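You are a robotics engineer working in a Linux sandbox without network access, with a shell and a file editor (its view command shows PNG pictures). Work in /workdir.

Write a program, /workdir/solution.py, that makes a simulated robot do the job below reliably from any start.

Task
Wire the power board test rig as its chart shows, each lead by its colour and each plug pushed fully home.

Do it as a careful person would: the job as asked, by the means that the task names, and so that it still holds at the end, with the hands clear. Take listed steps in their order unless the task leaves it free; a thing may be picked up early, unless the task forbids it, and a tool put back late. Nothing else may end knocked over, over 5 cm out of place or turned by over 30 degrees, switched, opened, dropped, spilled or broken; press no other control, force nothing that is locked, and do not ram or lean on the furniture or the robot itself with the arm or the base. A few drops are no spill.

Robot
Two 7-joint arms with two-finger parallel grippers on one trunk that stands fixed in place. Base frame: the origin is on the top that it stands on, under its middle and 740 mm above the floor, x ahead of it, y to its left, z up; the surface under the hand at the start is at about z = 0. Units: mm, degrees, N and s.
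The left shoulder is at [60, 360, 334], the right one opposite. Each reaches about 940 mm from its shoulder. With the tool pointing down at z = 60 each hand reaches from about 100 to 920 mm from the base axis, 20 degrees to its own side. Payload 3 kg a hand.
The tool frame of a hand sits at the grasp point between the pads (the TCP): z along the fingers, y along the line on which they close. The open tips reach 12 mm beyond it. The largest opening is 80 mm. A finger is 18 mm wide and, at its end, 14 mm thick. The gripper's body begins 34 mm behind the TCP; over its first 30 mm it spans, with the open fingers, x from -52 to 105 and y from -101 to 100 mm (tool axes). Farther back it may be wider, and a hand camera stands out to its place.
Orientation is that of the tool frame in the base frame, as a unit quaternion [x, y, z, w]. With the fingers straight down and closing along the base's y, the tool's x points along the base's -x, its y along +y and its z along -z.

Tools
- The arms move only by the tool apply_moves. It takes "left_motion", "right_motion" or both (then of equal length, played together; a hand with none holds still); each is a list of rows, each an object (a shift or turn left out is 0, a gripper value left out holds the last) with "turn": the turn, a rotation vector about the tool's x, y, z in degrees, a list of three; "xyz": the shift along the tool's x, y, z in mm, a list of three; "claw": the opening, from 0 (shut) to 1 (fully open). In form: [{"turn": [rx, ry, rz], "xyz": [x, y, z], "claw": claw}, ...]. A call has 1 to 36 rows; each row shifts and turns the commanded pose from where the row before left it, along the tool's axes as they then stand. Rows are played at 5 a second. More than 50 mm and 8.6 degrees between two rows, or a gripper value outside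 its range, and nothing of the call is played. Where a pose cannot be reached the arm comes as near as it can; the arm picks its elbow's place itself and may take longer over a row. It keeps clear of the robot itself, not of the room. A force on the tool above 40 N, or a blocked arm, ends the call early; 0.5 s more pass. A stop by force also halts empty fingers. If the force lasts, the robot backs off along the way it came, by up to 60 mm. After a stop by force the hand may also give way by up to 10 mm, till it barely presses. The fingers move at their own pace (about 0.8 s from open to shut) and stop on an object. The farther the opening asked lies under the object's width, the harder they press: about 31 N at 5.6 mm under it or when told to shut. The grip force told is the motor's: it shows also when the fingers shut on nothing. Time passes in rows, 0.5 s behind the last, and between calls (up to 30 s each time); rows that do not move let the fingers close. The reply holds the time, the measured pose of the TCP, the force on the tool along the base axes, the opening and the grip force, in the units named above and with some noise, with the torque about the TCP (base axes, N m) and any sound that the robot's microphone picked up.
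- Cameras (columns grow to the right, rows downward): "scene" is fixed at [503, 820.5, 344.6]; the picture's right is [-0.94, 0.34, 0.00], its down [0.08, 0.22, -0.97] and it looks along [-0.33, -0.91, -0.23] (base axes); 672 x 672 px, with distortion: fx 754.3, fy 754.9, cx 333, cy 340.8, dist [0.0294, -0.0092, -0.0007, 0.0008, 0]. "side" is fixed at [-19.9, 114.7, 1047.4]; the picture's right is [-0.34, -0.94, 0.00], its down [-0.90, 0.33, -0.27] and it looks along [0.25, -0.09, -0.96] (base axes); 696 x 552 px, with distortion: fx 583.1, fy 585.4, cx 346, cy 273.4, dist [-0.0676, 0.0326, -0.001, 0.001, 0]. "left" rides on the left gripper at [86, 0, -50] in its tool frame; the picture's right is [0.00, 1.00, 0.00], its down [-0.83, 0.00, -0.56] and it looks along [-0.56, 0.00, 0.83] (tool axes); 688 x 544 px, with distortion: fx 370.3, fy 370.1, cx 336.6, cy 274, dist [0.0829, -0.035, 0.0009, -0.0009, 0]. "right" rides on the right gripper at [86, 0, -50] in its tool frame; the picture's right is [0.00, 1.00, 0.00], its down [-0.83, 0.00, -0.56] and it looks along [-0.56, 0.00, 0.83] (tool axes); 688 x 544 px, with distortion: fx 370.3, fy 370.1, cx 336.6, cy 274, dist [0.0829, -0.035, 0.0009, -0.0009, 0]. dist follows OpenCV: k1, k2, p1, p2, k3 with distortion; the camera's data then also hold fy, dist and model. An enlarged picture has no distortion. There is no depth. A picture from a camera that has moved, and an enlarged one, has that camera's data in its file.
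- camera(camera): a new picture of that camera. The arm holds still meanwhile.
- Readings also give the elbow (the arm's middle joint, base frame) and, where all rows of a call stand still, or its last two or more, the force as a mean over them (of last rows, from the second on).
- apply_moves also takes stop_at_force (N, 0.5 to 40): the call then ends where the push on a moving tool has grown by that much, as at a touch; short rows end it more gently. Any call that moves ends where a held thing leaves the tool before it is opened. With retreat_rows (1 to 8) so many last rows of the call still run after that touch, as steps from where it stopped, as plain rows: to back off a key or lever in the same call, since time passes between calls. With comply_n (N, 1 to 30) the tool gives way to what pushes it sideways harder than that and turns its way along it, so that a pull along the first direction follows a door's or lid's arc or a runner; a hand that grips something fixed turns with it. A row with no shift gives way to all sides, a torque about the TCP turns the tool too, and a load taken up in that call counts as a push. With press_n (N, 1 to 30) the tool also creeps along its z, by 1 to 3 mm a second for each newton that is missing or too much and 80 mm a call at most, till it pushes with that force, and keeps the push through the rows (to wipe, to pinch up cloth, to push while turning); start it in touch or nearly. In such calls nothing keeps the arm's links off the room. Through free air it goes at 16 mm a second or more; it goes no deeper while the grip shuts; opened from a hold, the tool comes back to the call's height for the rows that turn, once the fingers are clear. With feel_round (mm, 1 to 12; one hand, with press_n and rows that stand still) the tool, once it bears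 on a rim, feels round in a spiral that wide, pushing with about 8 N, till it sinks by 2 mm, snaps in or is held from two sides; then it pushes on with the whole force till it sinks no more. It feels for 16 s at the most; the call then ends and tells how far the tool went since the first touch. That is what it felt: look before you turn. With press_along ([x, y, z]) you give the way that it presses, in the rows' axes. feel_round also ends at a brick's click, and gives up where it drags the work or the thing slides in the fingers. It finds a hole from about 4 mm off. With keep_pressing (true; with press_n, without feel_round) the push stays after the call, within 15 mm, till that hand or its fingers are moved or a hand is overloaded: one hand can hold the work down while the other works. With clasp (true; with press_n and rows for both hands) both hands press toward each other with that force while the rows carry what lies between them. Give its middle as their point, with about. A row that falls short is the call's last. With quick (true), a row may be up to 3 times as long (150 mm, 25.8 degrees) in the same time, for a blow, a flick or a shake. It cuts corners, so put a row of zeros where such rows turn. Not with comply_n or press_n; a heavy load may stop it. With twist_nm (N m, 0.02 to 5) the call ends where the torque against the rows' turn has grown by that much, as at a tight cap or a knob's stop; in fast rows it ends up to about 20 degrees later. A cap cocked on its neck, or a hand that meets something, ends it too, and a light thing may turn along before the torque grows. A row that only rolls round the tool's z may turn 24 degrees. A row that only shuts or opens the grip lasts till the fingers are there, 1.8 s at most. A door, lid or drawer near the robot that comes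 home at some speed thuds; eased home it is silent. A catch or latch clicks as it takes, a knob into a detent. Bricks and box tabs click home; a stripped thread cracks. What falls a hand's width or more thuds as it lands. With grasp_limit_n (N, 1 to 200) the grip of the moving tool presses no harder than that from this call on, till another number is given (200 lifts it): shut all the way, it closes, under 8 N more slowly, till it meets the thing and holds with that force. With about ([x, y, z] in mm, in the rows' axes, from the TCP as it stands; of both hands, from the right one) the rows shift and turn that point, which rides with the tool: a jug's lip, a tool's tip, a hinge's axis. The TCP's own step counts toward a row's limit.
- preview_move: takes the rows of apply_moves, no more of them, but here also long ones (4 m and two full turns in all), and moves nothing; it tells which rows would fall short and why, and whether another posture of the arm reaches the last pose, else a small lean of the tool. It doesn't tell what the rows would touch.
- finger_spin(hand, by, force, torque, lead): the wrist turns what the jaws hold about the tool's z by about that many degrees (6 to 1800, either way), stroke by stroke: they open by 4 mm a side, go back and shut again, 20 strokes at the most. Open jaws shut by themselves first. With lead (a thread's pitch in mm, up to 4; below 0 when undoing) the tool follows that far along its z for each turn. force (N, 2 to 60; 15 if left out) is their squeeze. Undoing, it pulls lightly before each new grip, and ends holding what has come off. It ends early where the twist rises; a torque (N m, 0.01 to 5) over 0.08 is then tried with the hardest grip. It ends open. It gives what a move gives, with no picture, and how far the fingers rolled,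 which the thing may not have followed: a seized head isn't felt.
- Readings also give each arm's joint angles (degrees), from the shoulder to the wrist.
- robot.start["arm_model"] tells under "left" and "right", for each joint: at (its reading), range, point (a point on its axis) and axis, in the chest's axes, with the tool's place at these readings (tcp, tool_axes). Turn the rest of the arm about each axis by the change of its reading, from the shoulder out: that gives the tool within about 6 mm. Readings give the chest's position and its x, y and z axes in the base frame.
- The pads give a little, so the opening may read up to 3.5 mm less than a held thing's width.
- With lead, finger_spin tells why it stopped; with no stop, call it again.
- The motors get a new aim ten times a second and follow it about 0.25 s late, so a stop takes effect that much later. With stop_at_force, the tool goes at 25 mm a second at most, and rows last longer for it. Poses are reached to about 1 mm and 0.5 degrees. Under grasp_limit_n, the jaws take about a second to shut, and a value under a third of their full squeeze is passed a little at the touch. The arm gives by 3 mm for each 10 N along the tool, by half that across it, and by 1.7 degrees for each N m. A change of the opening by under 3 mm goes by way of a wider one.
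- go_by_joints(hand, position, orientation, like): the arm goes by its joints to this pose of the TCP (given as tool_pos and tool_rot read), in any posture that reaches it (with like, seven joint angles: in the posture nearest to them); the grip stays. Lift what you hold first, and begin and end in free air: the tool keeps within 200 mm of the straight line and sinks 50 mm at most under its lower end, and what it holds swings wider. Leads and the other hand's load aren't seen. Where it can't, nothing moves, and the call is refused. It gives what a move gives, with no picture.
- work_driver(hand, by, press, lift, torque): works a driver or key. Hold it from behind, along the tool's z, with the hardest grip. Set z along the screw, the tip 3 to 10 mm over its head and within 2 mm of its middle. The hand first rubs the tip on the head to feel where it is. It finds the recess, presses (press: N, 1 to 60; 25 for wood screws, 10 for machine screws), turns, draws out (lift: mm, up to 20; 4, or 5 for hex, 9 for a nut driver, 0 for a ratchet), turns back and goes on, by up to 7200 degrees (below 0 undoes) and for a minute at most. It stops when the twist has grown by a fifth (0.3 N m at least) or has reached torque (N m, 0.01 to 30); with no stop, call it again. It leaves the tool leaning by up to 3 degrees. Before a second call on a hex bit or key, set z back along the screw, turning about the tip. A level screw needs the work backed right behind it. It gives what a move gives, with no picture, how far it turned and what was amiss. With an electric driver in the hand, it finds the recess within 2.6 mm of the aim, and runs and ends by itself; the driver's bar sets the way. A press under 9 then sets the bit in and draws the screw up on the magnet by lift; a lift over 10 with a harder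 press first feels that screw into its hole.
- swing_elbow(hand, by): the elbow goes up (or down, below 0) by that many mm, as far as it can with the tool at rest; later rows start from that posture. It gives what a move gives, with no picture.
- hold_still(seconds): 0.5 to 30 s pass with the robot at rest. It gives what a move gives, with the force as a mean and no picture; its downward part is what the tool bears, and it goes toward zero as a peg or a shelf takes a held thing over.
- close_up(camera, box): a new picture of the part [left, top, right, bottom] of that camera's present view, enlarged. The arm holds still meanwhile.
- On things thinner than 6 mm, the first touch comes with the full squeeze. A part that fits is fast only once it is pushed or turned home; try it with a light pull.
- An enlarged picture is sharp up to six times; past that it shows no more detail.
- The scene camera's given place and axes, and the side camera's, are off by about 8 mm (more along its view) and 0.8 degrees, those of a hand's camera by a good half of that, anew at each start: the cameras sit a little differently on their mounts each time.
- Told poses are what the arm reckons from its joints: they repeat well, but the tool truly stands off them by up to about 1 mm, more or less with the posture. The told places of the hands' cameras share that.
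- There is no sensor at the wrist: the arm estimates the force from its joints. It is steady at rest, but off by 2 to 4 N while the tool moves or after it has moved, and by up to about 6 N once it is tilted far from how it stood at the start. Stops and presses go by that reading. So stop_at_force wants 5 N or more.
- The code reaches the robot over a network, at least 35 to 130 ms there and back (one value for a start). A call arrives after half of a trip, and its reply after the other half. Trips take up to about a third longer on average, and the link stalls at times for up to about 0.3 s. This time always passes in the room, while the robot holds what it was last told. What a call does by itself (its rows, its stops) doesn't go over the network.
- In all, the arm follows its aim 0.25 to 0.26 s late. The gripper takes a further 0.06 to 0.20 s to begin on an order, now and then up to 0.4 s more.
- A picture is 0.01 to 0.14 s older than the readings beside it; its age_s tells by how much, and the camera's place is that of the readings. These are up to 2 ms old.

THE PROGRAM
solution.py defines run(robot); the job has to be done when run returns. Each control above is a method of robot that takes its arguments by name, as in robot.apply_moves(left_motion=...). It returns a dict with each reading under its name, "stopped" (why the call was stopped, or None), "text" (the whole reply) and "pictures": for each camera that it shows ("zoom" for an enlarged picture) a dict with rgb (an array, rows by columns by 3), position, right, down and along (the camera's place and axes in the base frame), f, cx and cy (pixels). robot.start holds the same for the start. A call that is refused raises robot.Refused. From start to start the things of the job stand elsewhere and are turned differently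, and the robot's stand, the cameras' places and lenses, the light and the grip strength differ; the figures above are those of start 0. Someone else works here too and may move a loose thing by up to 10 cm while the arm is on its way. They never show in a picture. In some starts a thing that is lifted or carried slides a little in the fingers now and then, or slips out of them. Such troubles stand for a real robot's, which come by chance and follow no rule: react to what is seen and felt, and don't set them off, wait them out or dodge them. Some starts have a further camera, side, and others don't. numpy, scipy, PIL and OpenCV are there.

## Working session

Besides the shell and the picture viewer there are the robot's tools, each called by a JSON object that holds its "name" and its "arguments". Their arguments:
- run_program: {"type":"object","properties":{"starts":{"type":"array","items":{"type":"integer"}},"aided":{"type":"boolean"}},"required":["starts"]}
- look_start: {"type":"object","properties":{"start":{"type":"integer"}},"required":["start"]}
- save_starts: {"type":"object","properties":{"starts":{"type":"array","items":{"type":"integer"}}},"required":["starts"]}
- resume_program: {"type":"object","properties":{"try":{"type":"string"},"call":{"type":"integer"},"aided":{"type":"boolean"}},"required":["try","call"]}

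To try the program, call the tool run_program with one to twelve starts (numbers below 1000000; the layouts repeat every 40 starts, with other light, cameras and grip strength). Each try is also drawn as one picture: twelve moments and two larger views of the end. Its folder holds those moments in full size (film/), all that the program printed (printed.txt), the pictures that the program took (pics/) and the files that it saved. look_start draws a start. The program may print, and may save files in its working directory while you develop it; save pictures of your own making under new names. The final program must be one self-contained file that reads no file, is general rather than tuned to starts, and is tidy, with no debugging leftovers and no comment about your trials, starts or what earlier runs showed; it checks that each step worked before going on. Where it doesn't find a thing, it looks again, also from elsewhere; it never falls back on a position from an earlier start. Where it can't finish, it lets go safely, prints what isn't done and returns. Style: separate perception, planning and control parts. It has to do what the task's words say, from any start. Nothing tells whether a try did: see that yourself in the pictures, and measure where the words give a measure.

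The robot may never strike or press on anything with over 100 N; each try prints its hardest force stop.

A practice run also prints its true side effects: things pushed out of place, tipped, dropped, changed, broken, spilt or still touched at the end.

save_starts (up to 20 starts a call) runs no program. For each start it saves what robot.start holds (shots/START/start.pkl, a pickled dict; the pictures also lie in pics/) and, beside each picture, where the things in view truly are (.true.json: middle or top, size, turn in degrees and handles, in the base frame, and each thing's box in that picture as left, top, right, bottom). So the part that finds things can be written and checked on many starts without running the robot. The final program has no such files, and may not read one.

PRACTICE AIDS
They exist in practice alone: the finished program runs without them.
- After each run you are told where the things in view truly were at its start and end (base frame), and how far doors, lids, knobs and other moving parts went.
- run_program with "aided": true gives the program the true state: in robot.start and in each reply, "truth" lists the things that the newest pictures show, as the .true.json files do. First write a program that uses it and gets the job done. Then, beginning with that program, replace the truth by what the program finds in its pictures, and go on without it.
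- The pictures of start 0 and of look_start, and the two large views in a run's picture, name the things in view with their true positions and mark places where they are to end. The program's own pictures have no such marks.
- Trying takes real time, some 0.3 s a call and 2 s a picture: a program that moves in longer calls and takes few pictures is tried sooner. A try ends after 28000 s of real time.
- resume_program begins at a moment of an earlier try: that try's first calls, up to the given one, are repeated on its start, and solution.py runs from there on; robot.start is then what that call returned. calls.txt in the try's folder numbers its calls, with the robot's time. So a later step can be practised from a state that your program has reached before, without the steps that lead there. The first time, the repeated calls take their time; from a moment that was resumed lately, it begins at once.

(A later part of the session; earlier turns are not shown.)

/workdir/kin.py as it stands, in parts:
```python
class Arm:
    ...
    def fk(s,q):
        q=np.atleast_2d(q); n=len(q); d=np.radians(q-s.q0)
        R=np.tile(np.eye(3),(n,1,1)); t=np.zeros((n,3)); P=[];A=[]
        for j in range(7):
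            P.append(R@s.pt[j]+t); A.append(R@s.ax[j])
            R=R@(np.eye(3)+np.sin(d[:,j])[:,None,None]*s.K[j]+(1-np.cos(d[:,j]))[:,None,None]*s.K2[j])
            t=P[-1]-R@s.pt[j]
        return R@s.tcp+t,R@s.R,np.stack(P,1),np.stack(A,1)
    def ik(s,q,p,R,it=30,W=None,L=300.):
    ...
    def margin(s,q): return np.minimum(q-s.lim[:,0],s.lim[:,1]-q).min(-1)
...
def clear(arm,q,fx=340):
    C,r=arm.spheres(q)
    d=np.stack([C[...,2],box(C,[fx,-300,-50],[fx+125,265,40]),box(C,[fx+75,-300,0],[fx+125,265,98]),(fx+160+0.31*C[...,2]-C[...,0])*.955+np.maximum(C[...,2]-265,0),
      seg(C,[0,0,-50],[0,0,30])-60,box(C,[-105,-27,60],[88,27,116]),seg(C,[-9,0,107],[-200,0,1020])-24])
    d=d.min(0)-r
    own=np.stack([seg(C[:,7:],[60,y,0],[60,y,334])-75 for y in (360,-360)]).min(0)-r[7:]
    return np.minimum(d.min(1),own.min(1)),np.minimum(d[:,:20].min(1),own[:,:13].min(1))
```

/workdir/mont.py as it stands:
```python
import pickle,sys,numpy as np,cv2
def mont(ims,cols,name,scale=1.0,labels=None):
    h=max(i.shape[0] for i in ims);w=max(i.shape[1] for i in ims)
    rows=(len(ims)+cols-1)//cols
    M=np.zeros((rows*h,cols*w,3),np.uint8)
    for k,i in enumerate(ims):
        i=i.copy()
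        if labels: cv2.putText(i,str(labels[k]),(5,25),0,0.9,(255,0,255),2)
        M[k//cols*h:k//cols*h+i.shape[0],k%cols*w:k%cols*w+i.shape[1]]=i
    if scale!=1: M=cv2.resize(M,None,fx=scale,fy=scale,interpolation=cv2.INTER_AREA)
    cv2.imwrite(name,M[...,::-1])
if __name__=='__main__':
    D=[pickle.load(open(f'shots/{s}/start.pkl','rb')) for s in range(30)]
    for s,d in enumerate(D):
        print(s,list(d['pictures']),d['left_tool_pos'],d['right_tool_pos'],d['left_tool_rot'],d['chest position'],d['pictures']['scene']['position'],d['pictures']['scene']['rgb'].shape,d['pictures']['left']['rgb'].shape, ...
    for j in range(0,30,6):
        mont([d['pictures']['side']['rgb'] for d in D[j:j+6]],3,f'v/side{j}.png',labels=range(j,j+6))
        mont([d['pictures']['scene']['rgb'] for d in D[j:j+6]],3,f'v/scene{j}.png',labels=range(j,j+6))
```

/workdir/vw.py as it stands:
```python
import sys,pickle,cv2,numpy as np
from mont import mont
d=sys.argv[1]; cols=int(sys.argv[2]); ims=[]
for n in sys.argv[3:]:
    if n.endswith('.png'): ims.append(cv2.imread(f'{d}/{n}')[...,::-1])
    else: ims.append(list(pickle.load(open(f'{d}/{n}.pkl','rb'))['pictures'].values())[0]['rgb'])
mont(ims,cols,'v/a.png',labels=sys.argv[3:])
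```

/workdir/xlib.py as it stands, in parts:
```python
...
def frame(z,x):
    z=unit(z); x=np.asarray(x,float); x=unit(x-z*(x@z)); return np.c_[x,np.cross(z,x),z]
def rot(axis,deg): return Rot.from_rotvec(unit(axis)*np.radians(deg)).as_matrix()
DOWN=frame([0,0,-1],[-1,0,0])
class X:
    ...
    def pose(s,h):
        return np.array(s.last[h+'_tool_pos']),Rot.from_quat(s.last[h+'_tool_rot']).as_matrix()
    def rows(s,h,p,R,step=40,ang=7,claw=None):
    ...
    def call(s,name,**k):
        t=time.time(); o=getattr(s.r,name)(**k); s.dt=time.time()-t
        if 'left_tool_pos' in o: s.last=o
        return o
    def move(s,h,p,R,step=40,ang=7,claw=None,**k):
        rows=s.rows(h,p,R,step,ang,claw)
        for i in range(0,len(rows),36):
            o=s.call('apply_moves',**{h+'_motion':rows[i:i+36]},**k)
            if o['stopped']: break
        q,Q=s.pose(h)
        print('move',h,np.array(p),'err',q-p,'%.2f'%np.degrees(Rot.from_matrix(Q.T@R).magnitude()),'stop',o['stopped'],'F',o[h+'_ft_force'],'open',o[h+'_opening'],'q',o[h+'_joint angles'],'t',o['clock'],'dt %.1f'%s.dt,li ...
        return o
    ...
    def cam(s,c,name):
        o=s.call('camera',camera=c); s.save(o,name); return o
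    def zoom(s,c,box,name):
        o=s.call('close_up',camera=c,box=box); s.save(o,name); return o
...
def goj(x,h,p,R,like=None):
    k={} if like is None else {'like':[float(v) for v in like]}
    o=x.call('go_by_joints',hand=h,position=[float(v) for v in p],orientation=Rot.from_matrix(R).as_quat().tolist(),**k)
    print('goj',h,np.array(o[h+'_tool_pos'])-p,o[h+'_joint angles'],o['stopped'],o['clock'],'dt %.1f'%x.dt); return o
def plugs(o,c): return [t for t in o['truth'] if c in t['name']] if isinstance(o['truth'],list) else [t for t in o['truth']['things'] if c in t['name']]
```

View /workdir/v/a.png

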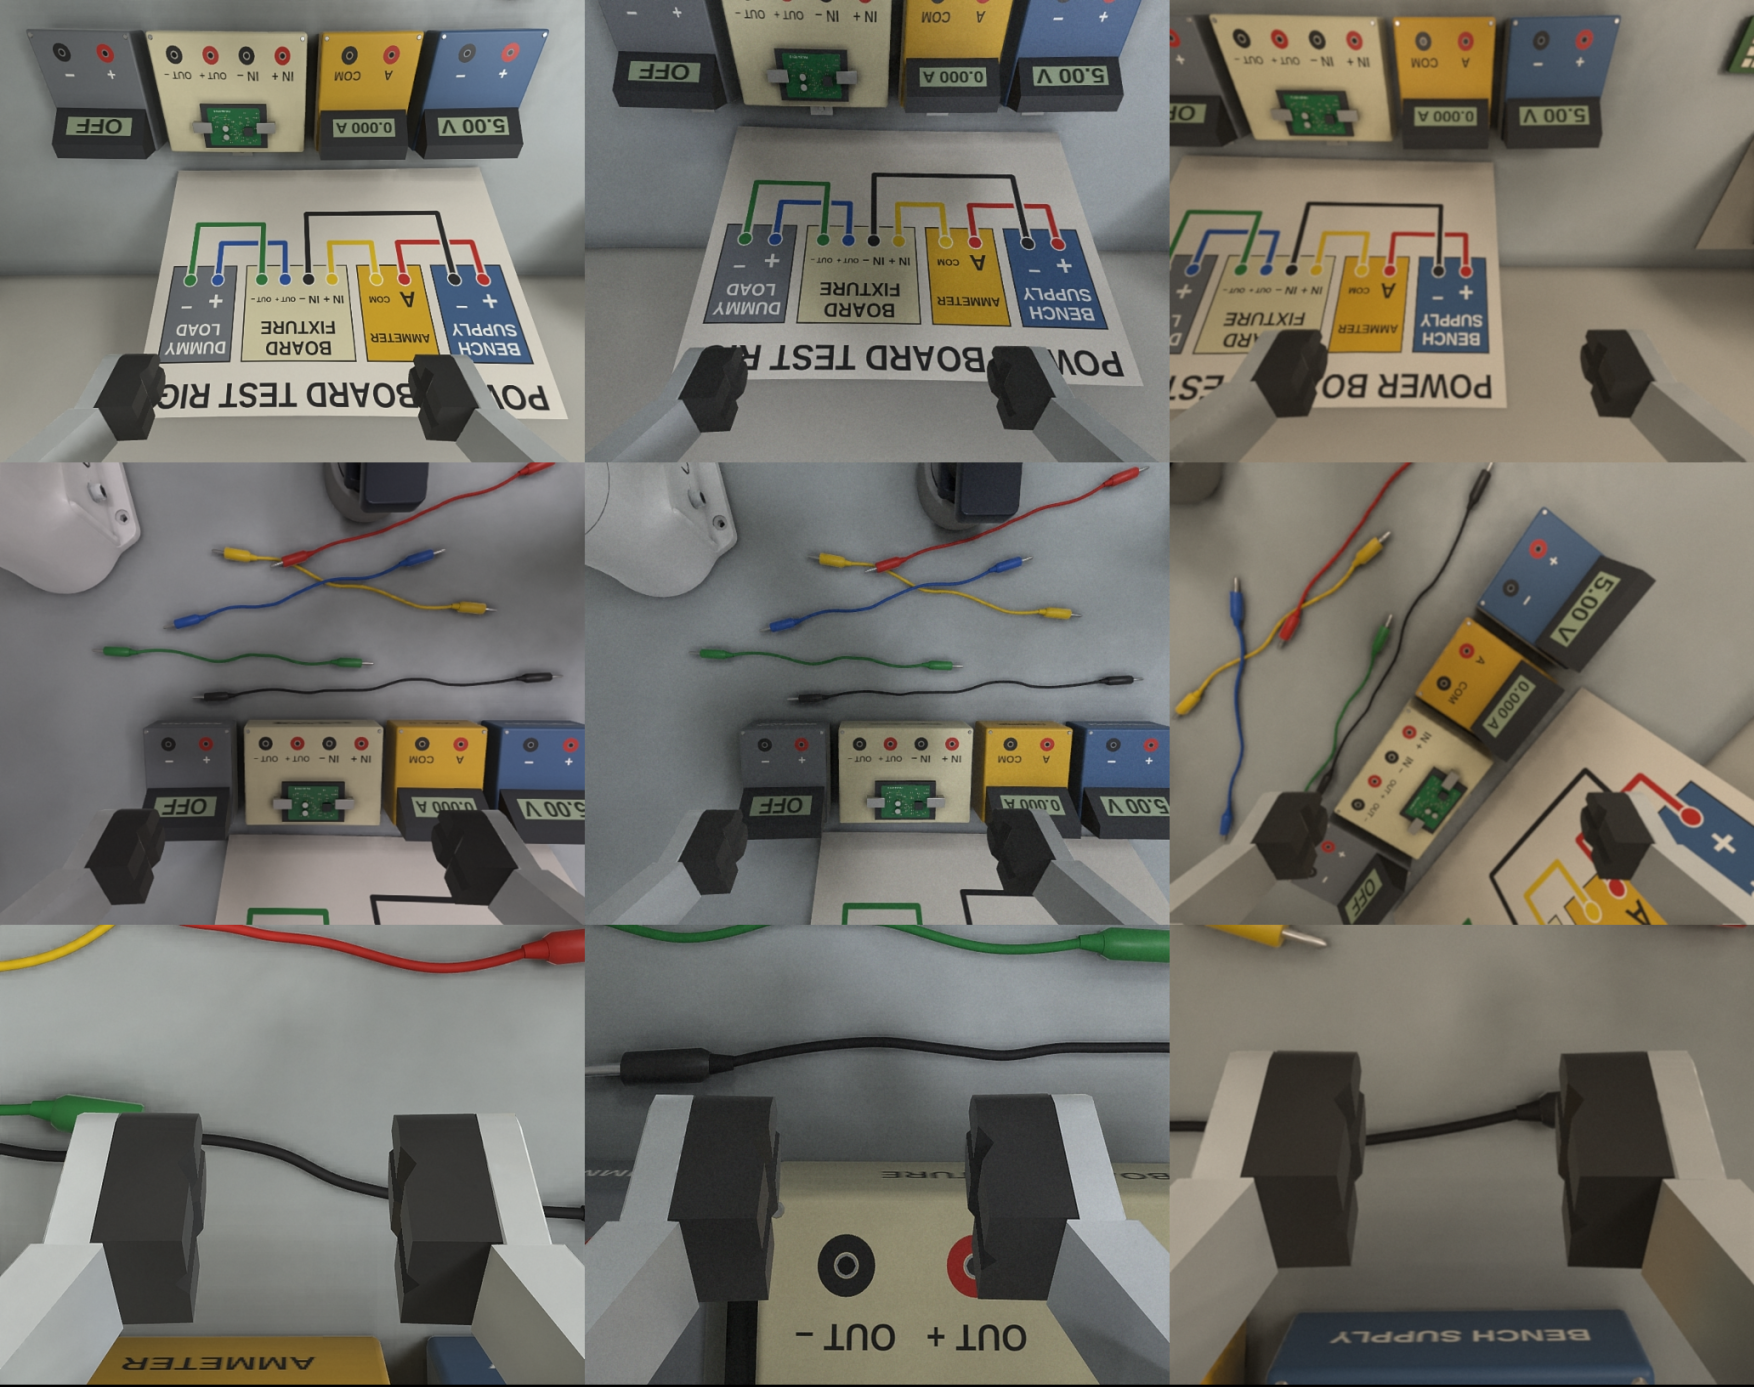

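```bash
cd /workdir; mkdir -p src; cat > src/a_base.py <<'E'
"""Wires the power board test rig as its chart shows.

Lengths are in mm and angles in degrees; places are in the robot's base frame.
Parts: geometry, perception, planning, control, and the job itself.
"""
from dataclasses import dataclass

import cv2
import numpy as np
from scipy import ndimage
from scipy.optimize import least_squares
from scipy.spatial.transform import Rotation

# ======================================================================================
# Geometry
# ======================================================================================

X_AXIS, Y_AXIS, UP = np.eye(3)
HANDS = {"left": 1.0, "right": -1.0}            # the side (sign of y) of each arm

# The hand camera in the tool frame; its axes are the columns right, down, along.
CAMERA_AT = np.array([86.0, 0.0, -50.0])
CAMERA_AXES = np.array([[0.0, -0.8265, -0.563], [1.0, 0.0, 0.0], [0.0, -0.563, 0.8265]])

# Sizes of the work.
PANEL_Z = 40.0                                  # height of the instruments' socket panels
RING_RADIUS = 8.5                               # the coloured ring round a socket


def unit(v):
    v = np.asarray(v, float)
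    return v / np.maximum(np.linalg.norm(v, axis=-1, keepdims=True), 1e-12)


def turn(axis, degrees):
    return Rotation.from_rotvec(unit(axis) * np.radians(degrees)).as_matrix()


def axes_from(z, x):
    """A frame with the given z axis and with its x axis as near to x as can be."""
    z = unit(z)
    x = unit(x - z * np.dot(x, z))
    return np.column_stack([x, np.cross(z, x), z])


TOOL_DOWN = axes_from(-UP, -X_AXIS)
E
cat > src/b_view.py <<'E'


# ======================================================================================
# Perception
# ======================================================================================

class View:
    """A picture with its camera's pose, corrected by the calibration of that camera's mount."""

    def __init__(self, picture, mount=np.zeros(6)):
        self.image = np.asarray(picture["rgb"], np.float32)
        self.focal = np.array([picture["f"], picture.get("fy", picture["f"])], float)
        self.centre = np.array([picture["cx"], picture["cy"]], float)
        self.dist = np.asarray(picture.get("dist", np.zeros(5)), float)
        self.told_position = np.asarray(picture["position"], float)
        self.told_axes = Rotation.from_matrix(
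            np.column_stack([picture["right"], picture["down"], picture["along"]])).as_matrix()
        self.set_mount(mount)

    def set_mount(self, mount):
        """mount: the camera's shift (mm) and turn (degrees) from its told pose, in its own axes."""
        self.position = self.told_position + self.told_axes @ mount[:3]
        self.axes = self.told_axes @ Rotation.from_rotvec(np.radians(mount[3:])).as_matrix()

    def project(self, points):
        """Pixels of points; those behind the camera fall far outside the picture."""
        local = (np.asarray(points, float) - self.position) @ self.axes
        depth = np.maximum(local[..., 2], 1e-3)
        x, y = local[..., 0] / depth, local[..., 1] / depth
        k1, k2, p1, p2, k3 = self.dist
        r2 = np.minimum(x * x + y * y, 2.0)
        gain = 1 + r2 * (k1 + r2 * (k2 + r2 * k3))
        u = x * gain + 2 * p1 * x * y + p2 * (r2 + 2 * x * x)
        v = y * gain + p1 * (r2 + 2 * y * y) + 2 * p2 * x * y
        return np.clip(np.stack([u, v], -1) * self.focal + self.centre, -2e4, 2e4)

    def rays(self, pixels):
        pixels = np.asarray(pixels, float)
        matrix = np.array([[self.focal[0], 0, self.centre[0]], [0, self.focal[1], self.centre[1]], [0, 0, 1]])
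        flat = cv2.undistortPoints(pixels.reshape(-1, 1, 2), matrix, self.dist).reshape(pixels.shape)
        return unit(np.concatenate([flat, np.ones_like(flat[..., :1])], -1) @ self.axes.T)

    def on_level(self, pixels, z):
        rays = self.rays(pixels)
        return self.position + rays * (z - self.position[2]) / rays[..., 2:]

    def shows(self, points, border=2):
        pixels = self.project(points)
        size = np.array(self.image.shape[1::-1]) - 1
        return np.all((pixels >= border) & (pixels <= size - border), -1)

    def sample(self, points):
        """Colours at a two-dimensional array of points."""
        pixels = self.project(points).astype(np.float32)
        return cv2.remap(self.image, pixels[..., 0], pixels[..., 1], cv2.INTER_LINEAR,
                         borderMode=cv2.BORDER_REPLICATE)


def level_grid(x_range, y_range, z, step):
    x, y = np.meshgrid(np.arange(*x_range, step), np.arange(*y_range, step), indexing="ij")
    return np.stack([x, y, np.full_like(x, z)], -1)


def circle_directions(count):
    angles = np.arange(count) * 2 * np.pi / count
    return np.stack([np.cos(angles), np.sin(angles), np.zeros(count)], -1)


def peaks(score, spacing, least):
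    """Indices of the local maxima over least, the best first."""
    found = np.argwhere((score == ndimage.maximum_filter(score, spacing)) & (score > least))
    return found[np.argsort(-score[tuple(found.T)])]


def peak_positions(profiles):
    """Where each row is greatest, between its samples."""
    best = np.clip(profiles.argmax(1), 1, profiles.shape[1] - 2)
    before, at, after = (profiles[np.arange(len(best)), best + k] for k in (-1, 0, 1))
    return best + np.clip(0.5 * (before - after) / np.minimum(before - 2 * at + after, -1e-9), -1, 1)

E
cat > src/c_sockets.py <<'E'

# ---- Sockets -------------------------------------------------------------------------

def disc_contrast(flat, radius, gap):
    """How clearly a disc of that radius (pixels) stands out all round, at each pixel."""
    steps = []
    for direction in circle_directions(12)[:, :2]:
        inner, outer = (np.roll(flat, -np.round(direction * r).astype(int), (0, 1))
                        for r in (radius - gap, radius + gap))
        steps.append(outer - inner)
    steps = np.array(steps)
    return np.sort(np.sum(steps * unit(steps.mean(0)), -1), 0)[1]


def fit_ring(view, guess):
    """The middle of the socket ring near guess and the share of its rim seen, or None."""
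    directions = circle_directions(48)
    middle = np.array(guess, float)
    radius = RING_RADIUS
    for reach in (3.5, 2.0):
        radii = np.arange(radius - reach, radius + reach + 0.01, 0.125)
        points = middle + directions[:, None] * radii[:, None]
        colours = view.sample(points)
        across = unit(np.median(colours[:, -1] - colours[:, 0], 0))
        slope = ndimage.gaussian_filter1d(colours @ across, 3, axis=1, order=1, mode="nearest")
        rim = np.interp(peak_positions(slope), np.arange(len(radii)), radii)
        usable = view.shows(points[:, -1]) & (slope.max(1) > 0.3 * np.median(slope.max(1)))
        design = np.column_stack([directions[:, :2], np.ones(len(rim))])
        good = usable
        for tolerance in (1.5, 0.8, 0.5, 0.35):
            if good.sum() < 16:
                return None
            fit = np.linalg.lstsq(design[good], rim[good], rcond=None)[0]
            good = usable & (np.abs(design @ fit - rim) < tolerance)
        middle[:2] += fit[:2]
        radius = fit[2]
    return (middle, good.mean()) if abs(radius - RING_RADIUS) < 1.0 else None


def find_rings(view):
    """The middles of the free sockets that a view shows."""
    grid = level_grid((220.0, 480.0), (-480.0, 480.0), PANEL_Z, 0.8)
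    flat = np.sqrt(cv2.GaussianBlur(view.sample(grid), (0, 0), 1.0))
    score = disc_contrast(flat, RING_RADIUS / 0.8, 2.4) * view.shows(grid, 12)
    rings = []
    for index in peaks(score, 15, 0.5)[:30]:
        ring = fit_ring(view, grid[tuple(index)])
        if ring and ring[1] > 0.75:
            rings.append(ring[0])
    rings = np.reshape(rings, (-1, 3))
    return rings[largest_row(rings)]


def largest_row(points):
    """Which points lie on the fullest straight row that runs across in front of the robot."""
    best = np.zeros(len(points), bool)
    for point in points:
        for slope in np.linspace(-0.2, 0.2, 21):
            near = np.abs(points[:, 0] - point[0] - slope * (points[:, 1] - point[1])) < 6
            if near.sum() > best.sum():
                best = near
    return best & (best.sum() > 2)


def group_sightings(views):
    """For each socket, from left to right, its (view, pixel) in the views that show it."""
    groups = []
    for view in views:
        rings = find_rings(view)
        for ring in rings:
            near = [g for g in groups if np.linalg.norm(np.mean(g["places"], 0) - ring) < 17]
            if not near:
                groups.append({"places": [], "seen": []})
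                near = groups[-1:]
            near[0]["places"].append(ring)
            near[0]["seen"].append((view, view.project(ring)))
    groups = [g for g in groups if len(g["seen"]) >= 2]
    groups.sort(key=lambda g: -g["places"][0][1])
    return [g["seen"] for g in groups]
E
cat > t.py <<'E'
import glob,pickle,time,sys
for f in sorted(glob.glob('src/[a-c]_*.py')): exec(open(f).read())
np.set_printoptions(precision=2, suppress=True, linewidth=160)
for s in (0,2,15):
  for h in HANDS:
    O=[pickle.load(open(f'runs/005_start{s}/{h}{i}.pkl','rb')) for i in range(9)]
    V=[View(o['pictures'][h]) for o in O]
    t=time.time(); G=group_sightings(V); 
    print(s,h,[len(g) for g in G],'%.1fs'%(time.time()-t))
    print('  drift',np.array([np.linalg.norm(v.told_position-o['tool'][0]-o['tool'][1]@CAMERA_AT) for v,o in zip(V,O)]))
    P0=np.array([g[0][0].on_level(g[0][1],40) for g in G])
    def res(z):
        for v in V: v.set_mount(z[:6])
        P=z[6:].reshape(-1,3)
        return np.concatenate([v.project(p)-uv for p,g in zip(P,G) for v,uv in g])
    r=least_squares(res,np.r_[np.zeros(6),P0.ravel()])
    print('  mount',r.x[:6],'rms',np.sqrt(np.mean(r.fun**2)).round(2)); print(r.x[6:].reshape(-1,3).T)
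E
python3 t.py
```

```text
0 left [8, 9, 9, 9, 9, 9, 9, 9, 9, 7] 2.5s
  drift [0.68 1.43 0.78 1.3  0.9  1.02 1.27 0.8  0.93]
  mount [ 0.66 -4.46 -3.98  0.72 -0.19  0.01] rms 0.19
[[ 359.3   359.17  359.01  358.9   358.81  358.73  358.66  358.6   358.5   358.49]
 [ 232.08  187.92  109.77   65.69   -5.41  -43.47  -81.51 -119.56 -190.64 -234.73]
 [  41.95   42.05   42.19   42.42   42.49   42.51   42.56   42.57   42.61   42.76]]
0 right [6, 9, 9, 9, 9, 9, 9, 9, 9, 8] 2.4s
  drift [1.02 1.02 1.06 0.85 1.43 1.03 1.16 1.1  0.75]
  mount [-2.23  0.36 -1.65 -0.05 -0.09  0.15] rms 0.16
[[ 357.46  357.5   357.66  357.7   357.82  357.91  357.94  358.02  358.15  358.29]
 [ 232.7   188.5   110.17   66.     -5.17  -43.28  -81.3  -119.35 -190.44 -234.53]
 [  41.91   41.77   41.87   42.04   42.08   42.04   42.16   42.23   42.1    42.08]]
2 left [7, 7, 8, 8, 8, 8, 8, 8, 7, 6] 2.3s
  drift [0.85 1.08 0.53 1.   0.62 1.05 0.84 1.11 1.  ]
  mount [-3.18  0.67  5.25  0.67 -0.13  0.11] rms 0.16
[[ 307.3   307.33  307.37  307.37  307.4   307.43  307.44  307.46  307.48  307.52]
 [ 232.52  188.46  110.32   66.29   -4.79  -42.78  -80.79 -118.81 -189.74 -233.63]
 [  42.49   42.31   42.46   42.45   42.58   42.57   42.56   42.55   42.69   42.76]]
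2 right [7, 8, 8, 8, 8, 8, 8, 8, 7, 5] 2.4s
  drift [0.52 1.05 0.96 0.55 0.84 1.11 1.   1.2  0.94]
  mount [-0.94 -3.25 -5.16  0.37  0.82 -0.11] rms 0.19
[[ 306.85  306.98  307.15  307.25  307.44  307.52  307.6   307.69  307.83  308.02]
 [ 231.8   187.73  109.61   65.62   -5.36  -43.37  -81.35 -119.34 -190.29 -234.34]
 [  42.55   42.4    42.5    42.49   42.47   42.44   42.36   42.33   42.22   42.09]]
15 left [9, 9, 9, 9, 9, 9, 9, 8, 2] 2.3s
  drift [1.17 1.43 0.78 1.19 1.25 1.35 1.85 1.46 1.08]
  mount [ 1.16  3.    0.57  0.02 -0.25  0.01] rms 0.14
[[ 357.76  357.79  357.86  357.9   357.96  358.01  358.05  358.08  358.09]
 [ 132.54   88.45   10.3   -33.82 -104.92 -143.04 -181.13 -219.24 -290.4 ]
 [  42.7    42.73   42.69   42.68   42.77   42.73   42.68   42.65   42.67]]
15 right [9, 9, 9, 9, 9, 9, 9, 9, 5, 2] 2.4s
  drift [1.26 1.62 1.26 1.61 1.21 1.48 1.26 1.47 1.26]
  mount [-5.83  0.71 -8.01  0.15 -1.01 -0.01] rms 0.11
[[ 358.11  358.19  358.28  358.34  358.43  358.49  358.58  358.64  358.74  358.72]
 [ 132.2    88.07    9.93  -34.14 -105.21 -143.24 -181.3  -219.38 -290.29 -334.33]
 [  42.26   42.23   42.36   42.4    42.44   42.48   42.4    42.33   42.43   42.39]]
```

```bash
cd /workdir; sed -i 's/^PANEL_Z = 40.0 /PANEL_Z = 42.3 /' src/a_base.py; cat >> xlib.py <<'E'
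_log=open('log.txt','a')
def print(*a): _log.write(' '.join(str(v) for v in a)+'\n'); _log.flush()
E
cat >> kin.py <<'E'
def bestq(a,p,R,near=None):
    rng=np.random.default_rng(0)
    q,e=a.ik(rng.uniform(a.lim[:,0],a.lim[:,1],(300,7))*0.8,np.array(p,float),R,40); q=q[(e<1)&(np.abs(q[:,0])<130)]
    m=a.margin(q); c,cl=clear(a,q); sc=np.minimum(np.minimum(m,cl/2),15)
    if near is not None: sc-=np.abs(q-near).mean(1)*0.1
    i=sc.argmax(); print('bestq',q[i],m[i],c[i],cl[i]); return q[i]
def arms(robot):
    st=robot.start
    if 'arm_model' not in st: st=pickle.load(open('/workdir/shots/0/start.pkl','rb'))
    return {h:Arm(st['arm_model'][h],np.array(st['chest position'])) for h in ('left','right')}
E
cat > e1.py <<'E'
def run(robot):
    x=X(robot); A=arms(robot); h='left'; a=A[h]
    x.move('right',[420,-300,380],DOWN)
    d=unit([-3,28,0]); R=frame(d+[0,0,-1],d+[0,0,1]); g=np.array([209,224,0])-9.5*d
    q=bestq(a,g+[0,0,15],R,a.q0); q=a.ik(q,g+[0,0,120],R)[0][0]
    x.move(h,[380,250,330],DOWN,claw=0.3)
    goj(x,h,g+[0,0,120],R,q)
    x.move(h,g+[0,0,40],R); x.cam(h,'a')
    x.move(h,g+[0,0,15.3],R,10,stop_at_force=10)
    x.cam(h,'b')
    o=x.call('apply_moves',left_motion=[{'claw':0},{},{}]); print(o['text'])
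    x.zoom(h,[200,300,470,543],'c')
    x.move(h,g+[0,0,130],R,20)
    x.zoom(h,[200,260,470,543],'d'); o=x.cam('scene','e'); print(plugs(o,'red'))
    INS=frame([1,0,-1],[-1,0,-1])
    q=bestq(a,[358,110,58],INS,np.array(x.last['left_joint angles'])); q=a.ik(q,np.array([340,110,130]),INS)[0][0]
    goj(x,h,[340,110,130],INS,q)
    x.move(h,[356.4,110,85],INS)
    x.zoom(h,[200,200,470,500],'f'); o=x.cam('scene','g'); print(plugs(o,'red'))
    x.zoom('scene',[130,380,290,540],'h')
E
cat xlib.py kin.py e1.py > solution.py
```

```text
(no output)
```

{"name": "run_program", "arguments": {"starts": [0], "aided": true}}

```text
start 0: the program crashed; ended at 12 s after 13 calls; force stops 0; side effects: red test lead a is still touched; picture: runs/006_start0/film.png
truly, at the start (base frame, mm): red test lead middle [198.0, 75.0, 4.0]; red banana plug middle [209.0, 224.0, 6.0], turned 2.0 degrees; red banana plug middle [173.0, -74.0, 6.0], turned -10.0 degrees; yellow test lead middle [198.0, 51.0, 2.0]; yellow banana plug middle [152.0, 195.0, 6.0], turned 13.0 degrees; yellow banana plug middle [232.0, -97.0, 6.0], turned 2.0 degrees; black test lead middle [277.0, 34.0, 3.0]; black banana plug middle [304.0, 239.0, 6.0], turned -11.0 degrees; black banana plug middle [243.0, -170.0, 9.0], turned 170.0 degrees; blue test lead middle [222.0, -181.0, 2.0]; blue banana plug middle [213.0, -30.0, 6.0], turned 1.0 degrees; blue banana plug middle [226.0, -333.0, 6.0], turned -4.0 degrees; green test lead middle [254.0, -99.0, 2.0]; green banana plug middle [269.0, 52.0, 6.0], turned -13.0 degrees; green banana plug middle [240.0, -250.0, 6.0], turned -13.0 degrees; wiring chart middle [596.0, 57.0, 133.0], turned -90.0 degrees
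truly, at the end (base frame, mm): red test lead middle [205.0, 90.0, 61.0]; red banana plug middle [208.0, 224.0, 121.0], turned 118.0 degrees; red banana plug middle [179.0, -45.0, 6.0], turned -102.0 degrees; yellow test lead middle [198.0, 51.0, 2.0]; yellow banana plug middle [152.0, 195.0, 6.0], turned 13.0 degrees; yellow banana plug middle [232.0, -97.0, 6.0], turned 2.0 degrees; black test lead middle [277.0, 34.0, 3.0]; black banana plug middle [304.0, 239.0, 6.0], turned -11.0 degrees; black banana plug middle [243.0, -170.0, 9.0], turned 170.0 degrees; blue test lead middle [222.0, -181.0, 2.0]; blue banana plug middle [213.0, -30.0, 6.0], turned 1.0 degrees; blue banana plug middle [226.0, -333.0, 6.0], turned -4.0 degrees; green test lead middle [254.0, -99.0, 2.0]; green banana plug middle [269.0, 52.0, 6.0], turned -13.0 degrees; green banana plug middle [240.0, -250.0, 6.0], turned -13.0 degrees; brass thumb nut middle [192.0, 365.0, 6.0], turned -90.0 degrees
Traceback (most recent call last):
  File "solution.py", line 127, in run
    goj(x,h,[340,110,130],INS,q)
    ~~~^^^^^^^^^^^^^^^^^^^^^^^^^
  File "solution.py", line 50, in goj
    o=x.call('go_by_joints',hand=h,position=[float(v) for v in p],orientation=Rot.from_matrix(R).as_quat().tolist(),**k)
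  File "solution.py", line 27, in call
    t=time.time(); o=getattr(s.r,name)(**k); s.dt=time.time()-t
                     ~~~~~~~~~~~~~~~~~^^^^^
Refused: it found no way there; nothing moved
```

```bash
cd /workdir; r=$(ls -d runs/* | tail -1); cut -c1-420 $r/log.txt | grep -v '^right\|^chest'; python3 vw.py $r 3 b c d e f h; cat $r/calls.txt | tail -3
```

```text
move right [ 420 -300  380] err [-0.5 -0.1 -0.2] 0.34 stop None F [-0.2, -1.1, 0.3] open 80.0 q [5.0, -35.1, 3.8, 145.0, 2.3, 69.8, 7.4] t 1.6 dt 1.0 []
bestq [ 24.03  22.64  26.84 157.28 -40.7   52.97   8.61] 16.718955556180475 10.535533905933057 55.16118223934653
move left [380 250 330] err [-0.2  0.9 -0.3] 0.34 stop None F [0.5, 1.8, 0.2] open 23.8 q [10.0, -38.9, 8.2, 154.8, 5.7, 63.6, 13.9] t 3.4 dt 1.0 []
goj left [-0.61  0.45 -0.6 ] [19.6, -6.0, 40.1, 163.8, -16.3, 63.4, -13.1] None 5.1 dt 1.1
move left [210.01 214.55  40.  ] err [ 0.49 -0.65  0.8 ] 0.58 stop None F [-0.4, 1.3, 0.6] open 23.8 q [17.9, 17.1, 34.1, 159.1, -36.3, 55.8, 4.8] t 6.1 dt 1.5 []
move left [210.01 214.55  15.3 ] err [-0.11 -0.25 -0.2 ] 0.37 stop None F [0.4, 1.0, 1.7] open 23.8 q [20.0, 23.3, 30.2, 157.2, -42.5, 53.8, 9.9] t 8.1 dt 1.1 []
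clock: 9.7
left_tool_pos: [209.8, 214.5, 15.1]
left_tool_rot: [0.619, 0.688, 0.255, -0.282]
left_ft_force: [0.1, 1.1, 1.8]
left_mean force: [0.12, 0.94, 1.87]
left_torque: [-0.25, -0.08, 0.04]
left_opening: 10.7
left_grip_force: 31.1
left_joint angles: [20.0, 23.3, 30.2, 157.3, -42.6, 53.7, 9.9]
left_elbow: [224.9, 256.1, 596.3]
left joints allow a turn about the tool's z of: [230.0, -120.0]
move left [210.01 214.55 130.  ] err [-0.41 -0.25 -0.1 ] 0.28 stop None F [1.0, 0.5, 0.3] open 10.7 q [19.0, -8.8, 41.3, 163.6, -13.7, 65.3, -15.4] t 11.7 dt 2.8 []
[{'name': 'red test lead', 'centre': [205.0, 90.0, 61.0], 'corners': [[186.0, -17.0, 10.0], [186.0, -17.0, 10.0], [212.0, 195.0, 121.0], [212.0, 195.0, 121.0]], 'top_z': 121.0}, {'name': 'red banana plug', 'centre': [208.0, 224.0, 121.0], 'size': [11.0, 11.0, 46.0], 'yaw': 118.0, 'tilt': 91, 'foot_top_z': [115.0, 127.0]}, {'name': 'red banana plug', 'centre': [179.0, -45.0, 6.0], 'size': [11.0, 11.0, 46.0], 'yaw': -1
bestq [  49.66   13.07   -2.41  154.98 -122.06   37.26 -193.98] 15.023822010805361 22.736544032709205 80.56566936288137
10 11.7 s apply_moves
11 11.8 s close_up
12 12.0 s cameraTraceback (most recent call last):
  File "/workdir/vw.py", line 6, in <module>
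    else: ims.append(list(pickle.load(open(f'{d}/{n}.pkl','rb'))['pictures'].values())[0]['rgb'])
                                      ~~~~^^^^^^^^^^^^^^^^^^^^^
FileNotFoundError: [Errno 2] No such file or directory: 'runs/006_start0/f.pkl'
```

View /workdir/v/a.png

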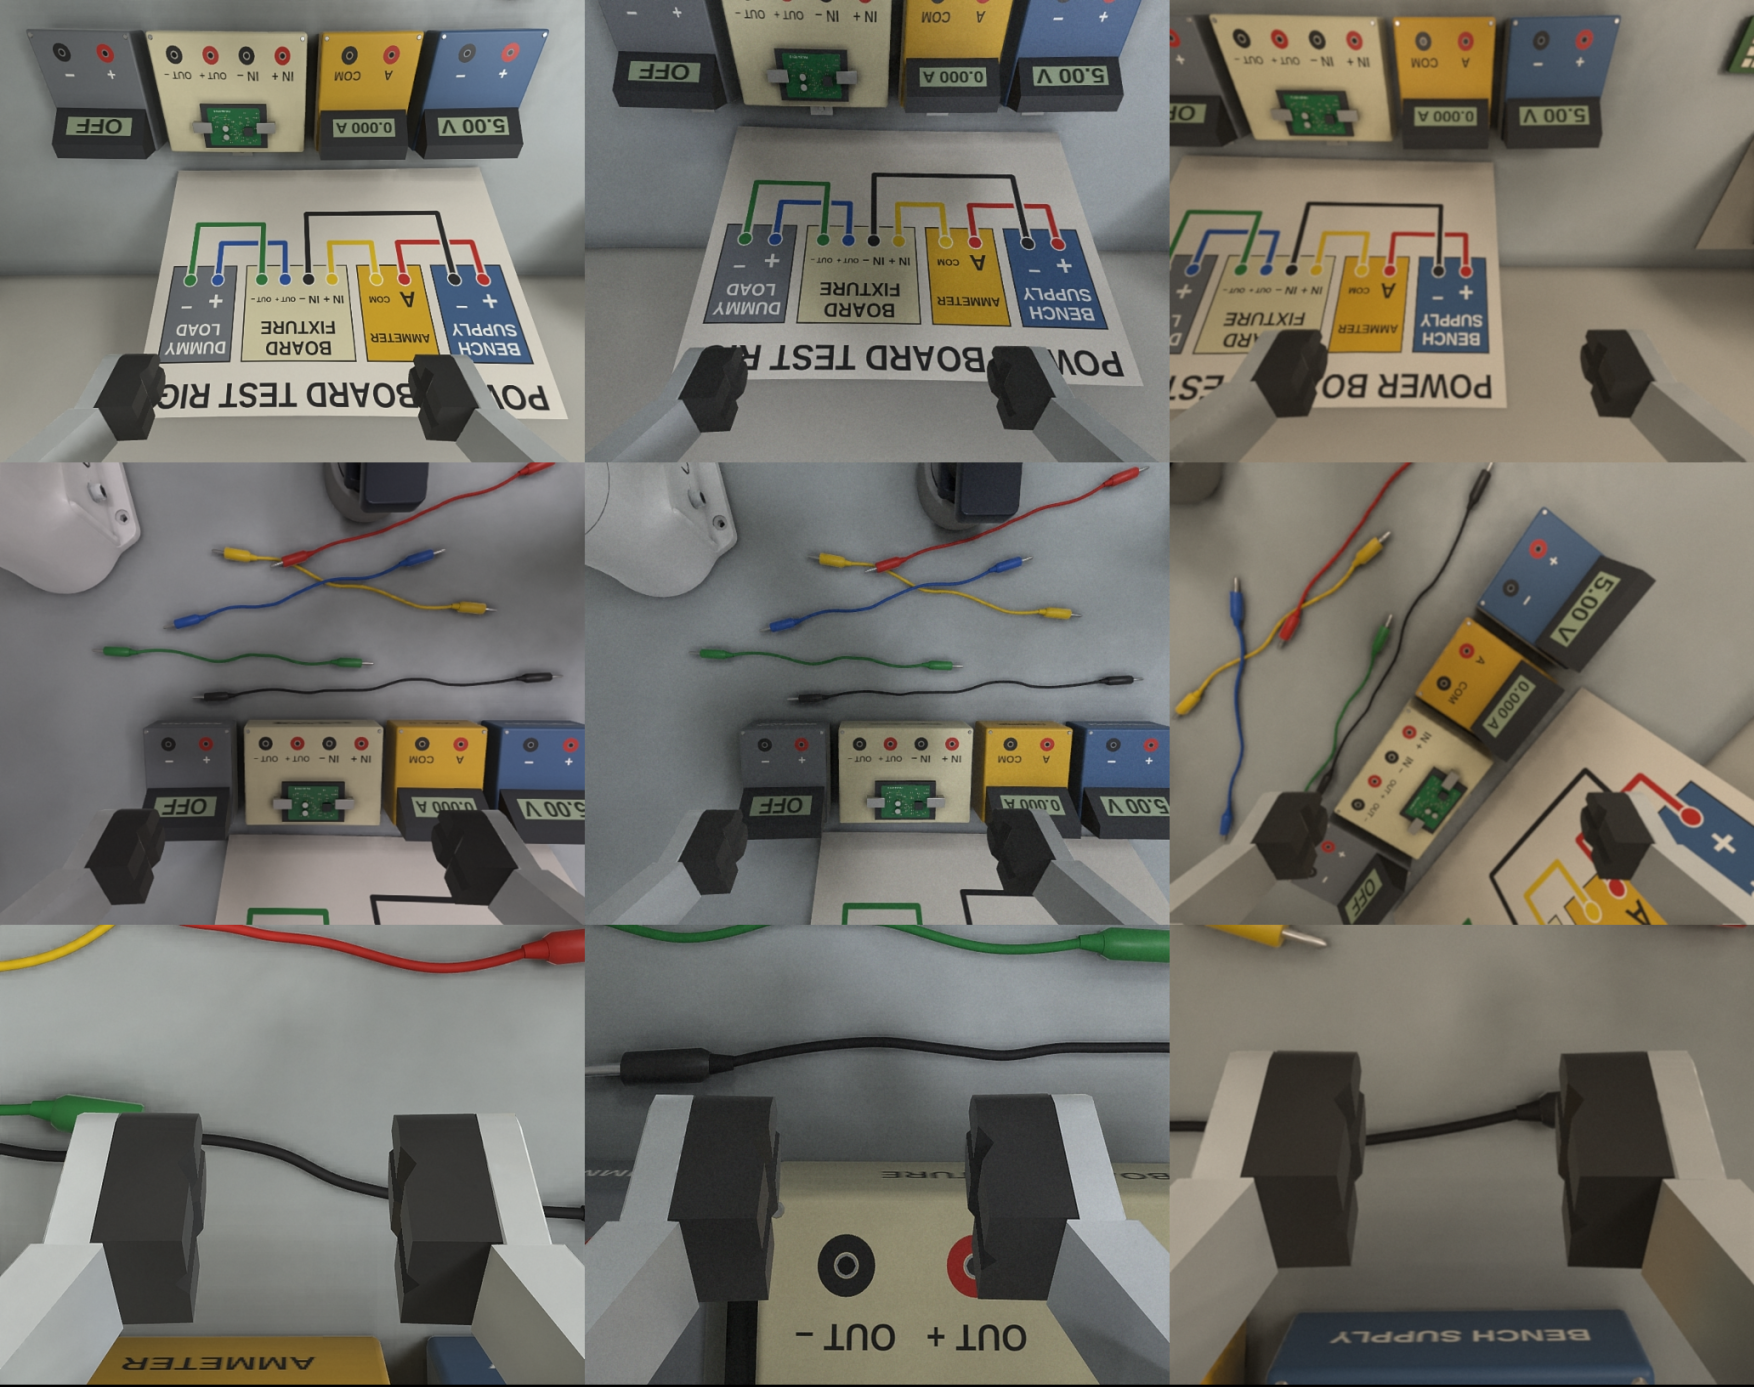

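```bash
cd /workdir; r=$(ls -d runs/* | tail -1); python3 vw.py $r 3 b d e
```

```text
(no output)
```

View /workdir/v/a.png

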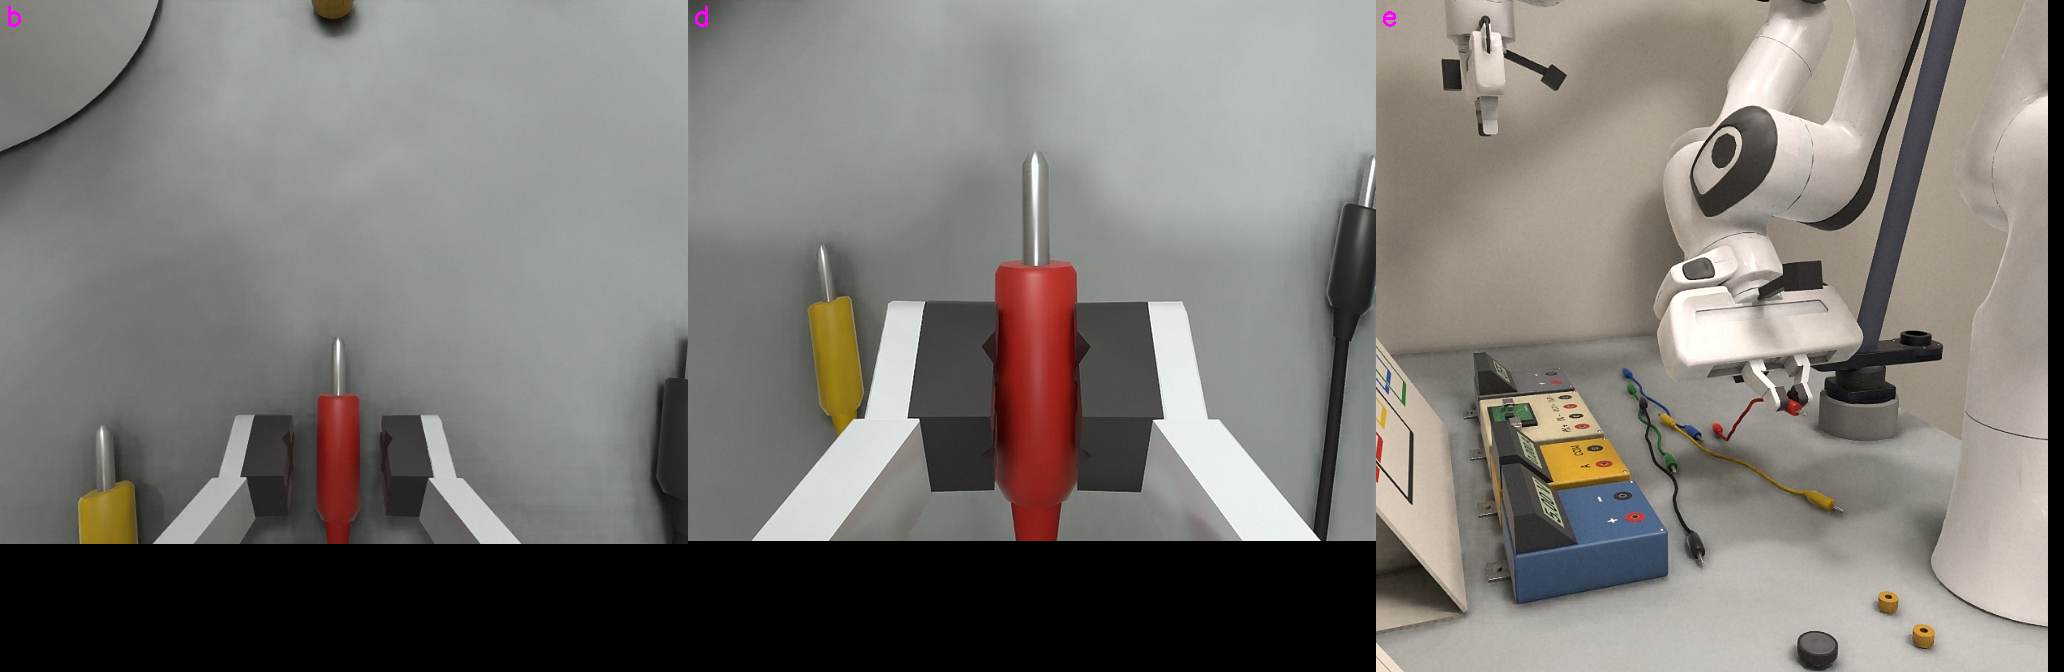

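```bash
cd /workdir; cat >> kin.py <<'E'
def att(tx,ty,tw):
    t=np.hypot(tx,ty); S=rot([ty,-tx,0],t) if t>1e-9 else np.eye(3)
    return S@rot([0,0,1],tw)@frame([0,0,-1],[1,0,0])
def curve(W,step=1.):
    out=[]
    for a,b in zip(W[:-1],W[1:]):
        a=np.array(a,float);b=np.array(b,float)
        n=int(np.ceil(max(np.linalg.norm(b[:3]-a[:3])/30,np.linalg.norm(b[3:]-a[3:])/7,1)/step))
        out+=[a+(b-a)*k/n for k in range(1,n+1)]
    return [(w[:3],att(*w[3:])) for w in out]
def sim(a,q,poses):
    m=np.full((3,len(q)),99.)
    for p,R in poses:
        q0=q; q,e=a.ik(q,p,R,3); m=np.minimum(m,[a.margin(q)-e-np.maximum(np.abs(q-q0).max(1)-25,0),*clear(a,q)])
    return q,m
def follow(x,h,poses,**k):
    p0,R0=x.pose(h); rows=[]
    for p,R in poses:
        rows.append({'xyz':(R0.T@(p-p0)).tolist(),'turn':np.degrees(Rot.from_matrix(R0.T@R).as_rotvec()).tolist()}); p0,R0=p,R
    for i in range(0,len(rows),36):
        o=x.call('apply_moves',**{h+'_motion':rows[i:i+36]},**k)
        if o['stopped']: break
    q,Q=x.pose(h); print('follow',q-p,'%.2f'%np.degrees(Rot.from_matrix(Q.T@R).magnitude()),o['stopped'],o[h+'_joint angles'],o[h+'_ft_force'],o['clock']); return o
E
cat > t.py <<'E'
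exec(open('xlib.py').read().split('_log=')[0]); exec(open('kin.py').read())
st=pickle.load(open('shots/0/start.pkl','rb'))
A={h:Arm(st['arm_model'][h],np.array(st['chest position'])) for h in ('left','right')}
a=A['left']; q=np.array([[19.0, -8.8, 41.3, 163.6, -13.7, 65.3, -15.4]])
print(a.fk(q)[1][0]-att(-5,45,96))
for tw in (180,-180):
  for via in ((0,0),(25,25),(0,-30),(-25,-10),(30,-30)):
    for yaw in (-15,0,15):
      end=[45*np.cos(np.radians(yaw)),45*np.sin(np.radians(yaw)),tw+yaw]
      W=[[210,214,130,-5,45,96],[290,130,150,*via,(96+tw)/2],[350,110,130,*end],[356,110,58,*end]]
      q1,m=sim(a,q,curve(W)); 
      if m[0]>-5: print(tw,via,yaw,m.T,q1)
E
python3 t.py
```

```text
[[-0.01 -0.    0.  ]
 [ 0.    0.   -0.  ]
 [-0.    0.01 -0.  ]]
180 (0, 0) 0 [[ 0.2  -7.58 -7.58]] [[-56.19 -53.21 126.5  166.19  10.02 -28.73  77.22]]
180 (0, 0) 15 [[  3.37 -31.25 -31.25]] [[-48.22 -52.99 120.59 163.13   6.21  -9.27  92.02]]
180 (-25, -10) 0 [[0.5  1.04 1.04]] [[-58.32 -51.24 129.43 165.85  16.17 -29.17  71.28]]
180 (-25, -10) 15 [[  4.51 -30.29 -30.29]] [[-48.08 -53.15 119.66 163.18   2.82  -9.27  94.69]]
-180 (0, 0) -15 [[ 1.36 22.74 80.01]] [[   2.47   15.4    38.51  157.77 -141.54   41.39 -199.57]]
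-180 (0, 0) 0 [[-1.84 22.74 81.68]] [[  17.14   14.53   28.82  156.2  -122.16   43.56 -198.55]]
-180 (25, 25) -15 [[ 6.97 22.74 80.01]] [[  20.13   13.07   22.52  157.06 -142.08   38.47 -195.05]]
-180 (25, 25) 0 [[-2.64 22.74 81.68]] [[  21.83   14.     24.39  156.05 -122.07   42.56 -197.82]]
```

```bash
cd /workdir; cat > e1.py <<'E'
def run(robot):
    x=X(robot); h='left'
    x.call('hold_still',seconds=0.5)
    yaw=-10
    end=[45*np.cos(np.radians(yaw)),45*np.sin(np.radians(yaw)),-180+yaw]
    W=[[210,214,130,-5,45,96],[290,130,150,25,25,-42],[350,110,130,*end],[356.4,110.4,85,*end]]
    follow(x,h,curve(W[:2])); x.cam('scene','a')
    follow(x,h,curve(W[1:3])); x.cam('scene','b')
    follow(x,h,curve(W[2:])); x.call('hold_still',seconds=0.5)
    o=x.zoom(h,[200,200,470,500],'c'); print(plugs(o,'red'))
    p,R=x.pose(h)
    for i in range(9):
        o=x.move(h,x.pose(h)[0]*[0,0,1]+p*[1,1,0]+[0,0,-3],R,1,stop_at_force=25)
        print(o['text'].split('\n')[3:5], [l for l in o['text'].split('\n') if 'sound' in l or 'click' in l])
        if o['stopped']: break
    o=x.zoom(h,[200,200,470,500],'d'); print(plugs(o,'red'))
    x.zoom('scene',[130,340,330,540],'e')
    x.call('apply_moves',left_motion=[{'claw':0.25},{}])
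    p,R=x.pose(h); x.move(h,p-R[:,2]*60,R,15)
    o=x.cam(h,'f'); print(plugs(o,'red'))
    p,R=x.pose(h); x.move(h,p+[0,0,100],R)
    x.zoom('scene',[130,300,430,600],'g')
E
cat xlib.py kin.py e1.py > solution.py
```

```text
(no output)
```

{"name": "resume_program", "arguments": {"try": "runs/006_start0", "call": 12, "aided": true}}

```text
start 0: the program ran to its end; ended at 42 s after 23 calls; force stops 1, the hardest at 40 N; side effects: none; picture: runs/007_start0/film.png
truly, at the start (base frame, mm): red test lead middle [198.0, 75.0, 4.0]; red banana plug middle [209.0, 224.0, 6.0], turned 2.0 degrees; red banana plug middle [173.0, -74.0, 6.0], turned -10.0 degrees; yellow test lead middle [198.0, 51.0, 2.0]; yellow banana plug middle [152.0, 195.0, 6.0], turned 13.0 degrees; yellow banana plug middle [232.0, -97.0, 6.0], turned 2.0 degrees; black test lead middle [277.0, 34.0, 3.0]; black banana plug middle [304.0, 239.0, 6.0], turned -11.0 degrees; black banana plug middle [243.0, -170.0, 9.0], turned 170.0 degrees; blue test lead middle [222.0, -181.0, 2.0]; blue banana plug middle [213.0, -30.0, 6.0], turned 1.0 degrees; blue banana plug middle [226.0, -333.0, 6.0], turned -4.0 degrees; green test lead middle [254.0, -99.0, 2.0]; green banana plug middle [269.0, 52.0, 6.0], turned -13.0 degrees; green banana plug middle [240.0, -250.0, 6.0], turned -13.0 degrees; wiring chart middle [596.0, 57.0, 133.0], turned -90.0 degrees
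truly, at the end (base frame, mm): red test lead middle [321.0, 147.0, 30.0]; red banana plug middle [390.0, 102.0, 48.0], turned -33.0 degrees; red banana plug middle [215.0, 67.0, 6.0], turned 147.0 degrees; yellow test lead middle [200.0, 51.0, 2.0]; yellow banana plug middle [152.0, 195.0, 6.0], turned 13.0 degrees; yellow banana plug middle [232.0, -97.0, 6.0], turned 2.0 degrees; black test lead middle [277.0, 34.0, 3.0]; black banana plug middle [304.0, 239.0, 6.0], turned -11.0 degrees; black banana plug middle [243.0, -170.0, 9.0], turned 170.0 degrees; blue test lead middle [222.0, -181.0, 2.0]; blue banana plug middle [213.0, -30.0, 6.0], turned 2.0 degrees; blue banana plug middle [226.0, -333.0, 6.0], turned -4.0 degrees; green test lead middle [254.0, -99.0, 2.0]; green banana plug middle [269.0, 52.0, 6.0], turned -13.0 degrees; green banana plug middle [240.0, -250.0, 6.0], turned -13.0 degrees; wiring chart middle [596.0, 57.0, 133.0], turned -90.0 degrees
```

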